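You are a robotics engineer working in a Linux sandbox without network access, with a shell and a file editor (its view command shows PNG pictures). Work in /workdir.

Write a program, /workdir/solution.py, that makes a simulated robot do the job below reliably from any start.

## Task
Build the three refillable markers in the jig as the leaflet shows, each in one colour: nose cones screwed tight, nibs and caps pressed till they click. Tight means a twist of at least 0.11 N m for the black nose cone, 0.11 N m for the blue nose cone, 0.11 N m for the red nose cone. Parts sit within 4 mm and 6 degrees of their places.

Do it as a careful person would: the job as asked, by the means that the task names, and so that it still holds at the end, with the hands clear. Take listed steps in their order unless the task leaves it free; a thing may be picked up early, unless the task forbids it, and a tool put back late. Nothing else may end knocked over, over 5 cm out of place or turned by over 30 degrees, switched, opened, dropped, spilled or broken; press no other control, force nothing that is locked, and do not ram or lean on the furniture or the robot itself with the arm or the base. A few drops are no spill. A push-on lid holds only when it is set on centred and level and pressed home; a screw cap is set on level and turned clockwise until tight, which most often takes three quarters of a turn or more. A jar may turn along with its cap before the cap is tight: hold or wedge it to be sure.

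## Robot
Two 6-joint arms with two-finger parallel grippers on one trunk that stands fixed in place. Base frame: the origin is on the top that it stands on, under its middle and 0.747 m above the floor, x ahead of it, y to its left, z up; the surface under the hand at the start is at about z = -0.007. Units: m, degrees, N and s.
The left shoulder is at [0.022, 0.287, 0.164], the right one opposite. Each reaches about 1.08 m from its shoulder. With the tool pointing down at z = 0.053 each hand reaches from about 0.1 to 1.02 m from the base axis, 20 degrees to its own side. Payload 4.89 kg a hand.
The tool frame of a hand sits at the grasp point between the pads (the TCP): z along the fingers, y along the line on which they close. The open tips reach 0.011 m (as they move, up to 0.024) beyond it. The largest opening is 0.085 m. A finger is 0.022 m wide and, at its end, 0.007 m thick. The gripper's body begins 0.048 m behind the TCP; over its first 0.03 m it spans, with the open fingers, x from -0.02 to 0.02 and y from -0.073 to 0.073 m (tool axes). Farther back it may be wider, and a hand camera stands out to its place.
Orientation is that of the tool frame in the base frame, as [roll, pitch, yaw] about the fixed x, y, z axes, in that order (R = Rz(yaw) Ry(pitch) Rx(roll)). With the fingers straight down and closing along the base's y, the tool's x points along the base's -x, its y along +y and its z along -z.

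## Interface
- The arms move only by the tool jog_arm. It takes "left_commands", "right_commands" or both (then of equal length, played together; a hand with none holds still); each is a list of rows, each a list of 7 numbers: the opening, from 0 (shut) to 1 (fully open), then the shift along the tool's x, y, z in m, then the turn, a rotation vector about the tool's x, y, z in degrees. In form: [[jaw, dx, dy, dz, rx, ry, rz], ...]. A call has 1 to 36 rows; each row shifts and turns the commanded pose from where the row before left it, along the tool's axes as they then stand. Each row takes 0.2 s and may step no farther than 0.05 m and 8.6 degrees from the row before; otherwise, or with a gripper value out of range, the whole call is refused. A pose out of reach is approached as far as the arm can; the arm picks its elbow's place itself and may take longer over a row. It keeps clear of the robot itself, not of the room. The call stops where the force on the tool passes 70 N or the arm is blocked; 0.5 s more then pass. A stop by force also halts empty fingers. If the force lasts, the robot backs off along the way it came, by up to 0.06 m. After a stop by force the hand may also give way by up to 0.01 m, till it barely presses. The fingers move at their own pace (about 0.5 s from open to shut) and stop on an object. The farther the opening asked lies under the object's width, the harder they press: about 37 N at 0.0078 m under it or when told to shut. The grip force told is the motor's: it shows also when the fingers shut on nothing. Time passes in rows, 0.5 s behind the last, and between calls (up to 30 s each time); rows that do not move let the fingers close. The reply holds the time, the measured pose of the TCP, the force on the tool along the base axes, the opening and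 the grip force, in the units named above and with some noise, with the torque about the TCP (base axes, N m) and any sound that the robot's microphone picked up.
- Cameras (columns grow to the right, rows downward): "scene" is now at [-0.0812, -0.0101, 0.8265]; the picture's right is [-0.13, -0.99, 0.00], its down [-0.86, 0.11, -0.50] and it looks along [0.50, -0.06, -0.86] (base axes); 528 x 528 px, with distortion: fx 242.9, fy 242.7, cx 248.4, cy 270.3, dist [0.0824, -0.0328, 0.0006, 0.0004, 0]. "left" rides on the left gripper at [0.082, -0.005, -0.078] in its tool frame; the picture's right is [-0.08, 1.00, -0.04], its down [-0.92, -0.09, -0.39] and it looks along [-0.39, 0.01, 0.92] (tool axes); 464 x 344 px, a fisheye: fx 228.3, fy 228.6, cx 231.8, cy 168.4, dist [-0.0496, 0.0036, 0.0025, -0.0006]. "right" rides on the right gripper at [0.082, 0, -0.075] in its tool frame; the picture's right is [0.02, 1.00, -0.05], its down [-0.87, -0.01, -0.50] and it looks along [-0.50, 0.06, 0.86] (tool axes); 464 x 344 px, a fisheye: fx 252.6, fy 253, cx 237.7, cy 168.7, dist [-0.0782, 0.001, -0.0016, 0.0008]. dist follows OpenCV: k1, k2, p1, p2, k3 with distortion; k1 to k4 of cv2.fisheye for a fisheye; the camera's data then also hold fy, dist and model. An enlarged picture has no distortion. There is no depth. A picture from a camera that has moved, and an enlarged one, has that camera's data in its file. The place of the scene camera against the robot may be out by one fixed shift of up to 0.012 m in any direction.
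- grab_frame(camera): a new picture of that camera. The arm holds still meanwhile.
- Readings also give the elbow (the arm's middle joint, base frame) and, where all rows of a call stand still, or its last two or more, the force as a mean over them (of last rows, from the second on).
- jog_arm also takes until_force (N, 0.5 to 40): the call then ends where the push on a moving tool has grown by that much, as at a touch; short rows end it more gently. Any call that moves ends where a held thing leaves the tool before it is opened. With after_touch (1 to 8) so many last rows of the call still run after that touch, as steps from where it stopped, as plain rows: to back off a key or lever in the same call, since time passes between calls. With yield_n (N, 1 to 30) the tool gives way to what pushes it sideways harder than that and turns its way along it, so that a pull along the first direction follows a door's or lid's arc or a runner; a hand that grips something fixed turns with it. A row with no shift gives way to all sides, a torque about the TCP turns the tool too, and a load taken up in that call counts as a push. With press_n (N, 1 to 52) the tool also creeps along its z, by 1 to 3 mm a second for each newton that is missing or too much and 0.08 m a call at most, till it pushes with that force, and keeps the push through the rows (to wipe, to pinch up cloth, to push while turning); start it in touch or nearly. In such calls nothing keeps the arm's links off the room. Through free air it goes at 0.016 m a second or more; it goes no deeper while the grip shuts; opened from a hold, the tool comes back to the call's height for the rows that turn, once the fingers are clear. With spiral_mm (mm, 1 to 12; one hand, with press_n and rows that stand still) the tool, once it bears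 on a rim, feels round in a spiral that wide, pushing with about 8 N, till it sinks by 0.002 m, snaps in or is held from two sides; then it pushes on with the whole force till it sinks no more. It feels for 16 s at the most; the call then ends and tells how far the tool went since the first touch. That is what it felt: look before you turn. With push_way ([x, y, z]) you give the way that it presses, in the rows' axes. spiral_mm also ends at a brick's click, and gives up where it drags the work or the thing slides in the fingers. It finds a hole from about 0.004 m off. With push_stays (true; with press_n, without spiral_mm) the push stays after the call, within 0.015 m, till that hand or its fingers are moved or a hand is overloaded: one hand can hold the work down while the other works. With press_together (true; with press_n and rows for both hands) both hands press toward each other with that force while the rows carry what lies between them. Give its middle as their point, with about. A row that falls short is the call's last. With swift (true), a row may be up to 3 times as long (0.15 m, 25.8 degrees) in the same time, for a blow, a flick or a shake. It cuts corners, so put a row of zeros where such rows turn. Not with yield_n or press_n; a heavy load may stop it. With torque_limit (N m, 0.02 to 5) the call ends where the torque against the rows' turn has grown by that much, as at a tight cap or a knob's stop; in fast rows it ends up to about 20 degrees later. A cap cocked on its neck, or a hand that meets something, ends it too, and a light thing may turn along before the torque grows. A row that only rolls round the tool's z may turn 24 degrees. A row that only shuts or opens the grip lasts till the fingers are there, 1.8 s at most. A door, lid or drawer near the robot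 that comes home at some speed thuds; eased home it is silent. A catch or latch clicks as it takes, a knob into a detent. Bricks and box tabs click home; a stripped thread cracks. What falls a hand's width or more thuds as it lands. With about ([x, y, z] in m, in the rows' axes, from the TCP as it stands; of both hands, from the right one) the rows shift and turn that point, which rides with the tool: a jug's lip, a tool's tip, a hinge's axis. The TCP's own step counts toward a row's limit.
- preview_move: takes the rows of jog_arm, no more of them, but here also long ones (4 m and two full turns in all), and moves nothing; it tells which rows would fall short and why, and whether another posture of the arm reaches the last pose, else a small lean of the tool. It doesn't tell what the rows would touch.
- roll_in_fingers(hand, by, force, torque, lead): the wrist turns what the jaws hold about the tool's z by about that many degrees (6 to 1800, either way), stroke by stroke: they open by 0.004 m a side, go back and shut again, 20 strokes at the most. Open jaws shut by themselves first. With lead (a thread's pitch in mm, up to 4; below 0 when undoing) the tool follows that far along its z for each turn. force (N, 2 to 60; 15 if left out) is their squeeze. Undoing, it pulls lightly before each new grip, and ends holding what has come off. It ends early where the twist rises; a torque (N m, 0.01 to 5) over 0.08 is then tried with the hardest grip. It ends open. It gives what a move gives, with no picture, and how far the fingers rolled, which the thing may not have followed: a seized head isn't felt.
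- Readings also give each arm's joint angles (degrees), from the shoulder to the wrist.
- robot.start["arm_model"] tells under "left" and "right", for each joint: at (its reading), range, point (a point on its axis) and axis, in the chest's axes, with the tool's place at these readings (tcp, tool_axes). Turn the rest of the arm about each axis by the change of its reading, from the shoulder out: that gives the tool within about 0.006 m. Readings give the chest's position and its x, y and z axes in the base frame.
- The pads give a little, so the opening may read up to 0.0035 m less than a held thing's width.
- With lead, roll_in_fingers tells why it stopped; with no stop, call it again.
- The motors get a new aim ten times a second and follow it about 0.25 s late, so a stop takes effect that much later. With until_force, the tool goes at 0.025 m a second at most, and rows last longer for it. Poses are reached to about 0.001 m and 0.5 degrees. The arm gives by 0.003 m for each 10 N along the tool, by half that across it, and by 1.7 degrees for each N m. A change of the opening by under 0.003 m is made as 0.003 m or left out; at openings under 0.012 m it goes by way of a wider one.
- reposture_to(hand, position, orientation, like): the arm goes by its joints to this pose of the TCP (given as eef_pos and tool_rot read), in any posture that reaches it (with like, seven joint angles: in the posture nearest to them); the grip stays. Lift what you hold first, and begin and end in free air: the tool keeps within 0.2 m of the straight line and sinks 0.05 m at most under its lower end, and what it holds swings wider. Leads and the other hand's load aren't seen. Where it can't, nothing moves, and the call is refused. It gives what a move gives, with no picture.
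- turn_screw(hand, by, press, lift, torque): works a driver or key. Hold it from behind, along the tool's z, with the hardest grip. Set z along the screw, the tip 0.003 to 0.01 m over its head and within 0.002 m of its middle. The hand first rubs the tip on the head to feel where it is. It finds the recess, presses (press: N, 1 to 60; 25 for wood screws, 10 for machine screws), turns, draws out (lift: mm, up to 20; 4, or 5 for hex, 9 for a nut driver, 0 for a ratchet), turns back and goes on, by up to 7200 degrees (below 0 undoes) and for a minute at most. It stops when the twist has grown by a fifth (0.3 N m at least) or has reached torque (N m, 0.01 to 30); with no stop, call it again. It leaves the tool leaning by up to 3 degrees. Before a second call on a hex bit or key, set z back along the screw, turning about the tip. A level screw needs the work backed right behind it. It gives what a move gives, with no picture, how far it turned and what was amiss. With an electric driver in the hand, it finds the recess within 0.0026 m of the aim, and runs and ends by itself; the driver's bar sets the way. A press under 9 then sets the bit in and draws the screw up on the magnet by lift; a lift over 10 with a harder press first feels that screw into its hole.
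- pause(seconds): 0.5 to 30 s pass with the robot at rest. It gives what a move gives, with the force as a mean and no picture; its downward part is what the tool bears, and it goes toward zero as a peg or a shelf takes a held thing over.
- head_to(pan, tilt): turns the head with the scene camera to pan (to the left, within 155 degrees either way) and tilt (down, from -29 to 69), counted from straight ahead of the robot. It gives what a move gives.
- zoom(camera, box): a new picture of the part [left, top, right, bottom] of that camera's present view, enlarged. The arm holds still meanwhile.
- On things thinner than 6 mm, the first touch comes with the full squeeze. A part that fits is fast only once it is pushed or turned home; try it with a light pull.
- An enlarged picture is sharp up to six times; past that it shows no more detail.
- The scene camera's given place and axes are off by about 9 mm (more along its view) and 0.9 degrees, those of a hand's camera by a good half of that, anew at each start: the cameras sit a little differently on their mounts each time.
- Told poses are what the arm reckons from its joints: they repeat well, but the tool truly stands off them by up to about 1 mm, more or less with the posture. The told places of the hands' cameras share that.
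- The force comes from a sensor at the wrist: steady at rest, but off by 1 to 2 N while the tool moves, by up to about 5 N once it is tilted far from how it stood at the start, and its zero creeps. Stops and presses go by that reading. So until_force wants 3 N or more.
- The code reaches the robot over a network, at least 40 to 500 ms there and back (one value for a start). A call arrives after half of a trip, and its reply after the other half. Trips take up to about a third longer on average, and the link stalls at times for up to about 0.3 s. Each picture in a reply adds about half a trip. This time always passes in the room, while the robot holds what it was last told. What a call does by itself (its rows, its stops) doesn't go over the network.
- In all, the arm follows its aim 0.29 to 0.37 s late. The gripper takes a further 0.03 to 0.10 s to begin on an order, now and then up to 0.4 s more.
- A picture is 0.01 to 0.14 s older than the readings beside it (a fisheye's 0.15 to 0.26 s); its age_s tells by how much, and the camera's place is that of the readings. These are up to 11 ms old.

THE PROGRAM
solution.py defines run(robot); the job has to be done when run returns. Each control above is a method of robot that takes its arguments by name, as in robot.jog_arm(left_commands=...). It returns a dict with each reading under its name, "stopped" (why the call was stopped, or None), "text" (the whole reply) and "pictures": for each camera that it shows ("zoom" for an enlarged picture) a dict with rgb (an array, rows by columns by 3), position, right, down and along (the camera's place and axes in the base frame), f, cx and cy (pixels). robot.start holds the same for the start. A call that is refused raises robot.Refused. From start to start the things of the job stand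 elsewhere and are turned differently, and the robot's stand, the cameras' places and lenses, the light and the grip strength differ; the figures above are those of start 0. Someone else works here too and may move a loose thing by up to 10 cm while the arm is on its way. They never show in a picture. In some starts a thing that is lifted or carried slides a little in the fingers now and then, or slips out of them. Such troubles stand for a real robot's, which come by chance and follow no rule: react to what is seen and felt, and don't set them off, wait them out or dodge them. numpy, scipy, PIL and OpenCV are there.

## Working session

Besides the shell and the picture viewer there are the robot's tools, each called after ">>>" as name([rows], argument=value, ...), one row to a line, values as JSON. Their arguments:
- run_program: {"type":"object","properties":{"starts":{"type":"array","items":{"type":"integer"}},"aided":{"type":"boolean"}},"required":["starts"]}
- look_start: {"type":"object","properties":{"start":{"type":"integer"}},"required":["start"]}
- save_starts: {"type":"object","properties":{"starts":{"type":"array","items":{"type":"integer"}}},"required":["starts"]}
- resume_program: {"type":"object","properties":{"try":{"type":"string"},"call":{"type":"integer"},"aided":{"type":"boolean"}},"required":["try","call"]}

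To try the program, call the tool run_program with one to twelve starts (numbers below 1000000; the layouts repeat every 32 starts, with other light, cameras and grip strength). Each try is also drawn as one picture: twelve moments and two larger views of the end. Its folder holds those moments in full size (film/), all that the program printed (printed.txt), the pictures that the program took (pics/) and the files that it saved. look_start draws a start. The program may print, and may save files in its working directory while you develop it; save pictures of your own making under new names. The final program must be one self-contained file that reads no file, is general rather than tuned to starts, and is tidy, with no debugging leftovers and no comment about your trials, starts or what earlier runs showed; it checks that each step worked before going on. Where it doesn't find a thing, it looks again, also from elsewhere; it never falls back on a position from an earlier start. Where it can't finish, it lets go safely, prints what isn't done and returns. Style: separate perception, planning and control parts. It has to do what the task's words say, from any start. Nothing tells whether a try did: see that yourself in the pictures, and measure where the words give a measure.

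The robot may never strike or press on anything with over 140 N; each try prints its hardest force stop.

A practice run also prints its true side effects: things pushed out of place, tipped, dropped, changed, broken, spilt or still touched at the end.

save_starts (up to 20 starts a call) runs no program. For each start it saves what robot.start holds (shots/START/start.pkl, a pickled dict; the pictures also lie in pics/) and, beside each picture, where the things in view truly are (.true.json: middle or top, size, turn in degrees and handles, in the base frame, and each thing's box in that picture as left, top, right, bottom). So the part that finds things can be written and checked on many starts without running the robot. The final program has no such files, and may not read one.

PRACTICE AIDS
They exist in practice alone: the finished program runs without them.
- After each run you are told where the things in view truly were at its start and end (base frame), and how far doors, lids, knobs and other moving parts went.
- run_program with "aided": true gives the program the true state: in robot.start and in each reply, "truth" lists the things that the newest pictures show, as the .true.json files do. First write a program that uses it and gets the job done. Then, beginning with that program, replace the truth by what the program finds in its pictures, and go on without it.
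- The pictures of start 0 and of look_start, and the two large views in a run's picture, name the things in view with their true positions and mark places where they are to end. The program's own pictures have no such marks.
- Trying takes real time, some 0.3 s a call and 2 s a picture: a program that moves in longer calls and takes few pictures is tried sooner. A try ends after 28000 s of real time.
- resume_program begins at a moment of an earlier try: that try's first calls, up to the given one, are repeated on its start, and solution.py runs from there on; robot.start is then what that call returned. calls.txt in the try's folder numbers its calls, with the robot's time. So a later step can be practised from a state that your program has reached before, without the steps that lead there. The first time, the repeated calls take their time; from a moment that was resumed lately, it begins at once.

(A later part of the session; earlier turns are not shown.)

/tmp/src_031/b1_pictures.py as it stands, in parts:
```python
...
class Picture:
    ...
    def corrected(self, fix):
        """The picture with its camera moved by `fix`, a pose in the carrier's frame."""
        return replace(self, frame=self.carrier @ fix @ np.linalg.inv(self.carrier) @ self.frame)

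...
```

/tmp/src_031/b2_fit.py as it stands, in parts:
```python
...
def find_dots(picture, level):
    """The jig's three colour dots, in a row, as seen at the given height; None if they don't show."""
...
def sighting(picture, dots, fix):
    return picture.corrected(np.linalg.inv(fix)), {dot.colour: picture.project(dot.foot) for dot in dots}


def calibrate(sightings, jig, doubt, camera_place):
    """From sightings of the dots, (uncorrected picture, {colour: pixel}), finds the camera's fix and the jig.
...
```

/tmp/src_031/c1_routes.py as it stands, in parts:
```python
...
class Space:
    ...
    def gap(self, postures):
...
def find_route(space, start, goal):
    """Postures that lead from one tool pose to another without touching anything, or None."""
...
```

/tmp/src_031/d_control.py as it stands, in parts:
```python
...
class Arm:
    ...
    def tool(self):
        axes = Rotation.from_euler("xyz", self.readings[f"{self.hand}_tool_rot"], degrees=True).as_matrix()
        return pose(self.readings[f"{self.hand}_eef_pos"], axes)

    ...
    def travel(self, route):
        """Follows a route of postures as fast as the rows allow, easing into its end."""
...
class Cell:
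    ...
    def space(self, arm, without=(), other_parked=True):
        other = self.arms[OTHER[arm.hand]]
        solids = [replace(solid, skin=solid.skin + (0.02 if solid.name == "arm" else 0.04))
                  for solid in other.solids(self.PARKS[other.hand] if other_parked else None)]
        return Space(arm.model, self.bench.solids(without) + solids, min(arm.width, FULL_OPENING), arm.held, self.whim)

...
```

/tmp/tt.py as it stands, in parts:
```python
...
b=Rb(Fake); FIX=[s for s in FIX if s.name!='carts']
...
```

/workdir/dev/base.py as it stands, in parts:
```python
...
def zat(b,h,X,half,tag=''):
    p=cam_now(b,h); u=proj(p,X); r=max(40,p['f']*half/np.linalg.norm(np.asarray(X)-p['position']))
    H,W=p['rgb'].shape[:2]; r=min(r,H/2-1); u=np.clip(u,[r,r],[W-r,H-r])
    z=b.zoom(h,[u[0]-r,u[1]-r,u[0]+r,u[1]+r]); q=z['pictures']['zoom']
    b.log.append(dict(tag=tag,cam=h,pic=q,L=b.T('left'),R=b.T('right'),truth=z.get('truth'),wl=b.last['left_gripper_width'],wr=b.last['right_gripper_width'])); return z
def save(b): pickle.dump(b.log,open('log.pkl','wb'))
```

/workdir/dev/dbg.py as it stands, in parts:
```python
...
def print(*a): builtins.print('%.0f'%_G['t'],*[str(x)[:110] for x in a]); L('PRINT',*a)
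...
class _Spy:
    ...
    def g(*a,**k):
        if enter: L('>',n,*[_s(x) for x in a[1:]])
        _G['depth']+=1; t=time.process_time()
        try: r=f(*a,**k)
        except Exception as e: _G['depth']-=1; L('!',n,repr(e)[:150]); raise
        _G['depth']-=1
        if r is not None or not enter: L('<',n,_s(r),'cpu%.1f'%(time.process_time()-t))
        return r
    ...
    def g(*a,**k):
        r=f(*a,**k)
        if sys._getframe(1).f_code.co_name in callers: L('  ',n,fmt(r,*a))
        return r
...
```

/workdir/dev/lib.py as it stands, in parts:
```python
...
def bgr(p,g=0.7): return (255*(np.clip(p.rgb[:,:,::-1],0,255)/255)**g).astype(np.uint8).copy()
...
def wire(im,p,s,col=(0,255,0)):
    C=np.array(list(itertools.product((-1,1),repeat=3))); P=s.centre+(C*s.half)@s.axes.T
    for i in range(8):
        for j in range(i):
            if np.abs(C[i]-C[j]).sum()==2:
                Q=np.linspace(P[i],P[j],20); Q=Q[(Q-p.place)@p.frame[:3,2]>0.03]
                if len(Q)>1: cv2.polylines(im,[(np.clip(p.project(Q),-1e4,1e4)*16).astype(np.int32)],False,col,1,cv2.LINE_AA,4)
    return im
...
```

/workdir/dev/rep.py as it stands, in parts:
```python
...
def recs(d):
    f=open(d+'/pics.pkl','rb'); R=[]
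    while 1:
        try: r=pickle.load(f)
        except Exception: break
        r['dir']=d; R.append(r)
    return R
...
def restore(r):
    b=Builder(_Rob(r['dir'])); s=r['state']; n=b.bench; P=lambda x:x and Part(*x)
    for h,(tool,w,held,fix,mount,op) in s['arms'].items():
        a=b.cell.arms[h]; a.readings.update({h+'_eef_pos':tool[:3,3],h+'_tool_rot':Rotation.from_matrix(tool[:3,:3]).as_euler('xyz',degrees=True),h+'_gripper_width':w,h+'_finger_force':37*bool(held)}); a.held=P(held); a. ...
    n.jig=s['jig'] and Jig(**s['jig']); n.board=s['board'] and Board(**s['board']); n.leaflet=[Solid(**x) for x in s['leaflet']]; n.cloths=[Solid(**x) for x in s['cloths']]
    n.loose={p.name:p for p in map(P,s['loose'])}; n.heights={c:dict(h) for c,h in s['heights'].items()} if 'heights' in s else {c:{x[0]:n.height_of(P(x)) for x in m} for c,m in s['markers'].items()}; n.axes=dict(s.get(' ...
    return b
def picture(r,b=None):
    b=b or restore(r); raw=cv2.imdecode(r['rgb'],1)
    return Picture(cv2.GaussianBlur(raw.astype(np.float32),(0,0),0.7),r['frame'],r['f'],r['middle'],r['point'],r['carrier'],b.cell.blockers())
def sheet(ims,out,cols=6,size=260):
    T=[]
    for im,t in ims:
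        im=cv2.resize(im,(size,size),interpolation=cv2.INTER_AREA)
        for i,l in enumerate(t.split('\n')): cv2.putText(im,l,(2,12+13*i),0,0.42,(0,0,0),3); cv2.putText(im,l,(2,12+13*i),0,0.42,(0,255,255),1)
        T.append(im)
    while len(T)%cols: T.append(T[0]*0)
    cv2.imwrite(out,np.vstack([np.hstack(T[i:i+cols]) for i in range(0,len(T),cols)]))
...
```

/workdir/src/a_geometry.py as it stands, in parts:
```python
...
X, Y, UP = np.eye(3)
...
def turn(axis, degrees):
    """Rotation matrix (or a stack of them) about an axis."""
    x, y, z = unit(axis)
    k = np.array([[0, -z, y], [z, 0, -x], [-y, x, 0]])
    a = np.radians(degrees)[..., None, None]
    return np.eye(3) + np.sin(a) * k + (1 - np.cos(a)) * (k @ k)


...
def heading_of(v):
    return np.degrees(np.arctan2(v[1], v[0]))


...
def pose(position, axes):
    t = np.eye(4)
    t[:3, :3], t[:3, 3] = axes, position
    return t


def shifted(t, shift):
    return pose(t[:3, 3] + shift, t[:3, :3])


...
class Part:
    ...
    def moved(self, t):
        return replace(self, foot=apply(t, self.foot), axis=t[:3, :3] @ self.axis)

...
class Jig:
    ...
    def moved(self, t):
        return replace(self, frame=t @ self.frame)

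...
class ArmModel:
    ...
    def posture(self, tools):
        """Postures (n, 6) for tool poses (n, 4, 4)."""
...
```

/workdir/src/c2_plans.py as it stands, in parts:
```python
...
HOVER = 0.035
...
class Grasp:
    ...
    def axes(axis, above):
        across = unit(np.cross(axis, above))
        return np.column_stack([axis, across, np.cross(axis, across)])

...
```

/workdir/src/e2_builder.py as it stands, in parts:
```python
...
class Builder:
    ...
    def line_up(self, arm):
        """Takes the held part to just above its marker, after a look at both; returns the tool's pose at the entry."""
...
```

```bash
cd /workdir && export OMP_NUM_THREADS=1; grep -c -E "leant|touched|brush" runs/03[012]_*/log.txt | grep -v ":0"; grep -h -oE "row [0-9]+: [a-z' ]+" runs/03[12]_*/log.txt | sed -E 's/row [0-9]+: //' | sort | uniq -c; grep -c "out of reach" runs/03[12]_*/log.txt | grep -v ":0"; cat > /tmp/t25.py <<'E'
exec(open('/workdir/dev/rep.py').read())
R=recs('/workdir/runs/032_start14'); r=[r for r in R if r['tag']=='confirm' and r['call']<560][-1]; b=restore(r); part=b.bench.loose['black nib']; a=b.cell.arms['right']
a.held=part.moved(np.linalg.inv(shifted(a.tool,-UP*HOVER))); del b.bench.loose['black nib']; a.readings['right_gripper_width']=0.0084; a.opening=0
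print('left',b.cell.arms['left'].tool[:3,3],'leaflet',[(x.centre,x.skin) for x in b.bench.leaflet]); print([t for x in R for n,t in x.get('truth',{}).items() if 'leaflet' in n][::8])
def go(arm,tool,opening=None):
    sp=b.cell.space(arm,other_parked=False); route=find_route(sp,arm.tool,tool); print(np.array(route))
    def follow(T):
        for i,t in enumerate(T):
            p=a.model.posture(t); g=sorted((round(float(replace(sp,solids=[x]).gap(p)[0]),3),x.name) for x in sp.solids); print(i+1,p[0].round(3),g[:2],replace(sp,solids=[]).gap(p))
    arm.follow=follow; arm.travel(route); raise SystemExit
b.cell.go=go; b.line_up(a)
E
timeout 100 python3 /tmp/t25.py; ls runs/032_start14/film
```

```text
runs/031_start10/log.txt:3
runs/031_start6/log.txt:4
runs/032_start14/log.txt:1
     20 the arm would meet the robot's body
runs/032_start10/log.txt:20
left [0.2391 0.7786 0.4031] leaflet [(array([0.5573, 0.2825, 0.1251]), 0.002), (array([ 0.5781,  0.2851, -0.0063]), 0.002), (array([0.6362, 0.2924, 0.0917]), 0.002)]
[{'name': 'refillable marker leaflet', 'centre': [0.589, 0.186, 0.125], 'size': [0.42, 0.193, 0.265], 'yaw': -82.0, 'tilt': 0, 'foot_top_z': [-0.008, 0.258]}, {'name': 'refillable marker leaflet', 'centre': [0.589, 0.186, 0.125], 'size': [0.42, 0.193, 0.265], 'yaw': -82.0, 'tilt': 0, 'foot_top_z': [-0.008, 0.258]}]
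[[ 0.4448 -0.2497  0.0625  0.0138  9.7    90.082 ]
 [ 0.4448 -0.2497  0.22    0.0138  9.7    90.082 ]
 [ 0.3834 -0.0361  0.22   79.8714 22.8797 -4.1881]
 [ 0.3834 -0.0361  0.1782 79.8714 22.8797 -4.1881]]
1 [ 0.445 -0.25   0.094  0.014  9.7   90.082] [(0.022, "arm's foot"), (0.042, 'arm')] [0.042]
2 [ 0.445 -0.25   0.126  0.014  9.7   90.082] [(0.022, "arm's foot"), (0.042, 'arm')] [0.042]
3 [ 0.445 -0.25   0.157  0.014  9.7   90.082] [(0.022, "arm's foot"), (0.042, 'arm')] [0.042]
4 [ 0.445 -0.25   0.188  0.014  9.7   90.082] [(0.022, "arm's foot"), (0.042, 'arm')] [0.042]
5 [ 0.445 -0.25   0.22   0.014  9.7   90.082] [(0.022, "arm's foot"), (0.042, 'arm')] [0.042]
6 [ 0.445 -0.25   0.22   0.014  9.7   90.082] [(0.022, "arm's foot"), (0.042, 'arm')] [0.042]
7 [ 0.442 -0.239  0.22   4.007 10.359 85.369] [(0.022, "arm's foot"), (0.042, 'arm')] [0.042]
8 [ 0.439 -0.228  0.22   8.    11.018 80.655] [(0.022, "arm's foot"), (0.042, 'arm')] [0.042]
9 [ 0.436 -0.218  0.22  11.992 11.677 75.942] [(0.022, "arm's foot"), (0.042, 'arm')] [0.042]
10 [ 0.433 -0.207  0.22  15.985 12.336 71.228] [(0.022, "arm's foot"), (0.042, 'arm')] [0.042]
11 [ 0.429 -0.196  0.22  19.978 12.995 66.514] [(0.022, "arm's foot"), (0.042, 'arm')] [0.042]
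12 [ 0.426 -0.186  0.22  23.971 13.654 61.801] [(0.022, "arm's foot"), (0.042, 'arm')] [0.042]
13 [ 0.423 -0.175  0.22  27.964 14.313 57.087] [(0.022, "arm's foot"), (0.042, 'arm')] [0.042]
14 [ 0.42  -0.164  0.22  31.957 14.972 52.374] [(0.022, "arm's foot"), (0.042, 'arm')] [0.042]
15 [ 0.417 -0.154  0.22  35.95  15.631 47.66 ] [(0.022, "arm's foot"), (0.042, 'arm')] [0.042]
16 [ 0.414 -0.143  0.22  39.943 16.29  42.947] [(0.022, "arm's foot"), (0.042, 'arm')] [0.042]
17 [ 0.411 -0.132  0.22  43.936 16.949 38.233] [(0.022, "arm's foot"), (0.042, 'arm')] [0.042]
18 [ 0.408 -0.122  0.22  47.928 17.608 33.52 ] [(0.022, "arm's foot"), (0.042, 'arm')] [0.042]
19 [ 0.405 -0.111  0.22  51.921 18.267 28.806] [(0.022, "arm's foot"), (0.042, 'arm')] [0.042]
20 [ 0.402 -0.1    0.22  55.914 18.926 24.093] [(0.022, "arm's foot"), (0.037, 'blue nib')] [0.042]
21 [ 0.399 -0.09   0.22  59.907 19.585 19.379] [(0.022, "arm's foot"), (0.034, 'blue nib')] [0.042]
22 [ 0.396 -0.079  0.22  63.9   20.244 14.666] [(0.022, "arm's foot"), (0.033, 'blue nib')] [0.042]
23 [ 0.393 -0.068  0.22  67.893 20.903  9.952] [(0.022, "arm's foot"), (0.034, 'blue nib')] [0.042]
24 [ 0.39  -0.057  0.22  71.886 21.562  5.239] [(0.022, "arm's foot"), (0.036, 'blue nib')] [0.042]
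25 [ 0.386 -0.047  0.22  75.879 22.221  0.525] [(0.022, "arm's foot"), (0.04, 'wall')] [0.042]
26 [ 0.383 -0.036  0.22  79.871 22.88  -4.188] [(0.022, "arm's foot"), (0.036, 'wall')] [0.042]
27 [ 0.383 -0.036  0.22  79.871 22.88  -4.188] [(0.022, "arm's foot"), (0.036, 'wall')] [0.042]
28 [ 0.383 -0.036  0.199 79.871 22.88  -4.188] [(0.022, "arm's foot"), (0.032, 'blue nib')] [0.042]
29 [ 0.383 -0.036  0.183 79.871 22.88  -4.188] [(0.022, "arm's foot"), (0.024, 'blue nib')] [0.042]
30 [ 0.383 -0.036  0.178 79.871 22.88  -4.188] [(0.019, 'blue nib'), (0.022, "arm's foot")] [0.042]
31 [ 0.383 -0.036  0.178 79.871 22.88  -4.188] [(0.019, 'blue nib'), (0.022, "arm's foot")] [0.042]
32 [ 0.383 -0.036  0.178 79.871 22.88  -4.188] [(0.019, 'blue nib'), (0.022, "arm's foot")] [0.042]
00_0s.png
01_43s.png
02_134s.png
03_199s.png
04_285s.png
05_446s.png
06_616s.png
07_940s.png
08_1103s.png
09_1295s.png
10_1598s.png
11_1776s.png
```

```bash
cd /workdir && grep -h -B3 -E "leant|touched|brush" runs/031_start{6,10}/log.txt | sed -E 's/ +/ /g' | cut -c1-230; python3 -c "
import cv2,numpy as np
a=cv2.imread('runs/032_start14/film/09_1295s.png'); print(a.shape)"; ls runs/032_start14/pics | head -5; ls shots/14/pics
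```

```text
 269.4 #112 jog r 2 [0.1375, 0.2141, 0.039] 59.8 F [0.2, 0.6, 3.3] M 0.0 w 0.0253 37.5
 271.0 #113 jog r 4 [0.1373, 0.2139, 0.0736] 59.8 F [0.9, 0.6, 0.0] M -0.01 w 0.0253 37.5
 271.0 #113 > insert right
 276.9 #114 jog r 24 [0.3058, 0.0309, 0.1379] 7.7 F [-2.7, 1.1, 2.5] M 0.0 w 0.0253 38.4 the right wrist leant on something, up to 13 N
--
 276.9 #116 pic 41 see_held right d0.14 el48
 276.9 #116 fit_held [0.7258 <black barrel [0.288 0.0339 0.1282] ax[-0.01 0. 1. ] err[-0. -0.1 0.2] tilt1>] was err[ 0.1 -0. -0. ] tilt1
 276.9 #116 < see_held 0.0003749 cpu0.1
 279.1 #117 jog r 5 [0.3128, 0.0694, 0.1144] 8.1 F [-2.6, 0.7, 2.7] M -0.04 w 0.0253 37.5 the right wrist leant on something, up to 11 N
 280.3 #118 jog r 2 [0.3139, 0.0702, 0.108] 8.1 F [-2.6, 0.7, 3.4] M -0.04 w 0.0253 37.9 the right wrist leant on something, up to 6 N
 281.5 #119 jog r 2 [0.3134, 0.0695, 0.1077] 7.5 F [-2.8, 1.5, 3.3] M 0.05 w 0.0253 37.7
 286.2 #120 jog r 20 {'until_force': 4} [0.3135, 0.0695, 0.0794] 7.5 F [-3.3, 0.3, 2.7] M -0.08 w 0.0253 37.8 the right wrist leant on something, up to 9 N
--
 125.7 #62 jog l 2 [0.3427, -0.1621, 0.114] 8.5 F [-2.5, 1.9, 0.4] M -0.18 w 0.0249 38.6
 126.8 #63 jog l 2 [0.3428, -0.1621, 0.115] 8.5 F [-2.2, 2.0, 0.3] M -0.21 w 0.0249 38.7
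 131.6 #64 jog l 20 {'until_force': 4} [0.3432, -0.1625, 0.0851] 8.5 F [-1.8, 2.1, -0.6] M -0.22 w 0.0249 38.4
 134.7 #65 jog l 15 {'until_force': 4} [0.3433, -0.1628, 0.0764] 8.6 F [-2.7, 1.3, -0.2] M -0.06 w 0.0249 38.2 the left forearm leant on something, up to 14 N stopped in row 13 (left hand): the force on the tool changed by as much
 134.7 #65 > let_go left 0.03587
 136.1 #66 jog l 2 [0.3433, -0.163, 0.0768] 8.6 F [-2.4, 1.2, 0.0] M -0.06 w 0.036 0.1 the left forearm leant on something, up to 6 N
 138.2 #67 jog l 7 [0.3434, -0.1622, 0.1428] 8.6 F [-2.1, 1.9, -0.2] M -0.23 w 0.036 0.0 the left forearm leant on something, up to 5 N
(400, 640, 3)
000_left.json
000_left.png
000_right.json
000_right.png
000_scene.json
000_left.json
000_left.png
000_left.true.json
000_right.json
000_right.png
000_right.true.json
000_scene.json
000_scene.png
000_scene.true.json
```

View /workdir/runs/032_start14/film.png

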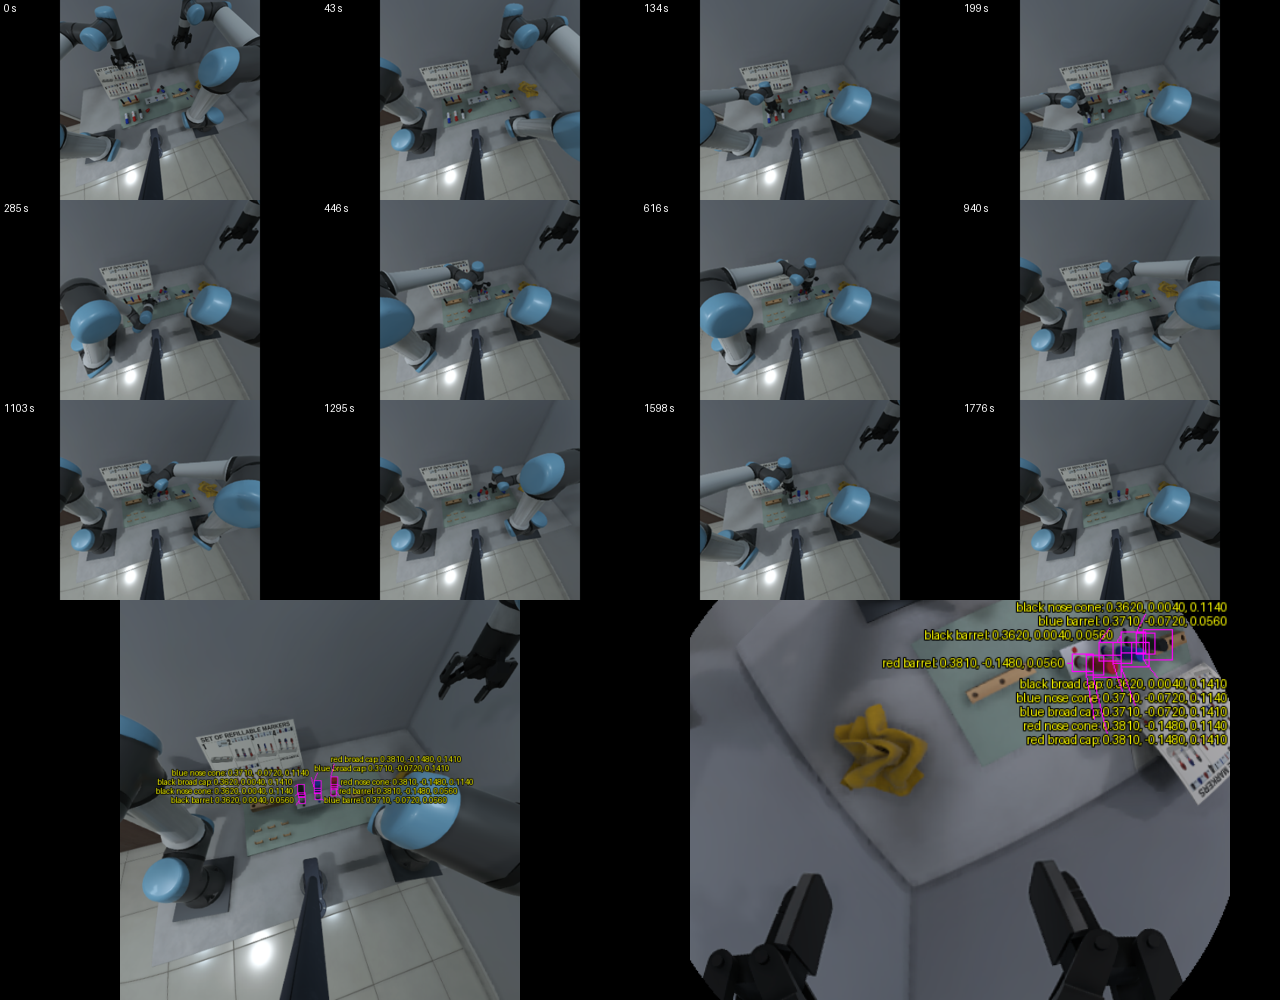

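```bash
cd /workdir && export OMP_NUM_THREADS=1; cat > /tmp/t26.py <<'E'
exec(open('/workdir/dev/rep.py').read())
ims=[];D=[]
for d in sorted(glob.glob('/workdir/runs/03[012]_*')):
    R=recs(d); lf=next(t for x in R for n,t in x.get('truth',{}).items() if 'leaflet' in n)
    r=next(r for r in R if r['tag']=='add'); b=restore(r); c=b.bench.leaflet[1] if len(b.bench.leaflet)>1 else None; B=b.bench.board
    LF=pose([*lf['centre'][:2],lf['foot_top_z'][0]],turn(UP,lf['yaw']+90)); rel=np.linalg.inv(B.frame)@LF
    print(d[-11:],'scale %.3f'%B.scale,'rel',rel[:3,3].round(3),round(heading_of(rel[:3,0]),1),lf['size'],'err',c and ((c.centre-LF[:3,3])[:2]*1000).round(0),c and round(heading_of(c.axes[:,0])-heading_of(LF[:3,0]),1),c and c.skin)
    S=[x for x in R if x.get('cam')=='scene'][:3]; x=S[-1]; p=picture(x); pj=picture(S[-2])
    dots=find_dots(pj,b.bench.jig.dots[1].foot[2]); p=p.corrected(calibrate([sighting(pj,dots,np.eye(4))],b.bench.jig,1e-5,pj.place)[0])
    D.append((d[-11:],dict(vars(replace(p,blockers=[vars(s) for s in p.blockers]))),vars(B),LF))
    im=bgr(p); wire(im,p,b.bench.leaflet[0]); ims.append((im,d[-11:]))
pickle.dump(D,open('/tmp/leaf.pkl','wb'))
sheet([i for i in ims if i[1].endswith(('t14','t6','t10','t15','t18'))],'v/a.png',3,500)
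E
timeout 400 python3 /tmp/t26.py
```

```text
/030_start0 scale 0.953 rel [ 0.254  0.251 -0.009] -1.0 [0.42, 0.193, 0.265] err [3. 0.] -0.5 0.002
/030_start2 scale 0.976 rel [ 0.26   0.186 -0.009] 0.7 [0.42, 0.193, 0.265] err [3. 1.] 0.3 0.002
030_start27 scale 0.965 rel [ 0.247  0.213 -0.009] 0.6 [0.42, 0.193, 0.265] err [ 3. -0.] -0.6 0.002
/030_start5 scale 0.962 rel [ 0.255  0.211 -0.009] 2.4 [0.42, 0.193, 0.265] err [ 1. -1.] -0.4 0.002
/031_start1 scale 0.951 rel [ 0.254  0.214 -0.009] 0.0 [0.42, 0.193, 0.265] err [2. 0.] 0.5 0.002
031_start10 scale 0.987 rel [ 0.259  0.2   -0.009] -0.5 [0.42, 0.193, 0.265] err [4. 0.] 0.5 0.002
031_start11 scale 0.944 rel [ 0.254  0.183 -0.008] 0.6 [0.42, 0.193, 0.265] err [1. 1.] -0.6 0.002
031_start13 scale 0.935 rel [ 0.261  0.199 -0.008] -0.5 [0.42, 0.193, 0.265] err [2. 1.] 1.0 0.002
031_start19 scale 0.980 rel [ 0.26   0.203 -0.009] -0.2 [0.42, 0.193, 0.265] err [4. 2.] -0.3 0.002
031_start22 scale 0.966 rel [ 0.26   0.2   -0.009] -0.5 [0.42, 0.193, 0.265] err [0. 0.] 0.5 0.002
/031_start3 scale 0.984 rel [ 0.259  0.2   -0.009] -0.5 [0.42, 0.193, 0.265] err [ 2. -0.] 0.5 0.002
/031_start4 scale 0.929 rel [ 0.25   0.232 -0.008] -2.1 [0.42, 0.193, 0.265] err [1. 3.] 0.1 0.002
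/031_start6 scale 1.000 rel [ 0.257  0.173 -0.009] 1.3 [0.42, 0.193, 0.265] err [-26.  98.] 0.2 0.002
/031_start7 scale 0.939 rel [ 0.255  0.206 -0.008] 0.8 [0.42, 0.193, 0.265] err [1. 0.] 0.2 0.002
/031_start8 scale 0.988 rel [ 0.259  0.2   -0.009] -0.3 [0.42, 0.193, 0.265] err [2. 0.] 0.3 0.002
/031_start9 scale 0.962 rel [ 0.263  0.206 -0.009] -0.6 [0.42, 0.193, 0.265] err [1. 2.] 0.6 0.002
/032_start1 scale 0.951 rel [ 0.254  0.213 -0.008] 0.0 [0.42, 0.193, 0.265] err [1. 1.] 0.5 0.002
032_start10 scale 0.987 rel [ 0.259  0.199 -0.009] -0.6 [0.42, 0.193, 0.265] err [4. 1.] 0.6 0.002
032_start12 scale 0.938 rel [ 0.26   0.201 -0.009] 0.6 [0.42, 0.193, 0.265] err [ 2. -1.] -0.6 0.002
032_start14 scale 0.958 rel [ 0.254  0.229 -0.008] 0.8 [0.42, 0.193, 0.265] err [-11.  99.] -0.8 0.002
032_start15 scale 0.959 rel [ 0.258  0.202 -0.008] 0.8 [0.42, 0.193, 0.265] err [ 4. -1.] -0.8 0.002
032_start16 scale 0.995 rel [ 0.259  0.2   -0.009] -0.3 [0.42, 0.193, 0.265] err [1. 0.] 0.3 0.002
032_start17 scale 0.968 rel [ 0.261  0.197 -0.009] 0.1 [0.42, 0.193, 0.265] err [3. 1.] -0.1 0.002
032_start18 scale 0.933 rel [ 0.255  0.181 -0.008] -2.4 [0.42, 0.193, 0.265] err [ 0. -1.] -0.1 0.002
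032_start19 scale 0.980 rel [ 0.26   0.204 -0.009] -0.1 [0.42, 0.193, 0.265] err [4. 1.] -0.4 0.002
032_start20 scale 0.983 rel [ 0.259  0.219 -0.009] -0.6 [0.42, 0.193, 0.265] err [1. 1.] 0.1 0.002
032_start21 scale 0.973 rel [ 0.252  0.21  -0.008] 2.2 [0.42, 0.193, 0.265] err [ 2. -0.] -0.7 0.002
032_start27 scale 0.964 rel [ 0.247  0.213 -0.009] 0.7 [0.42, 0.193, 0.265] err [ 2. -1.] -0.7 0.002
```

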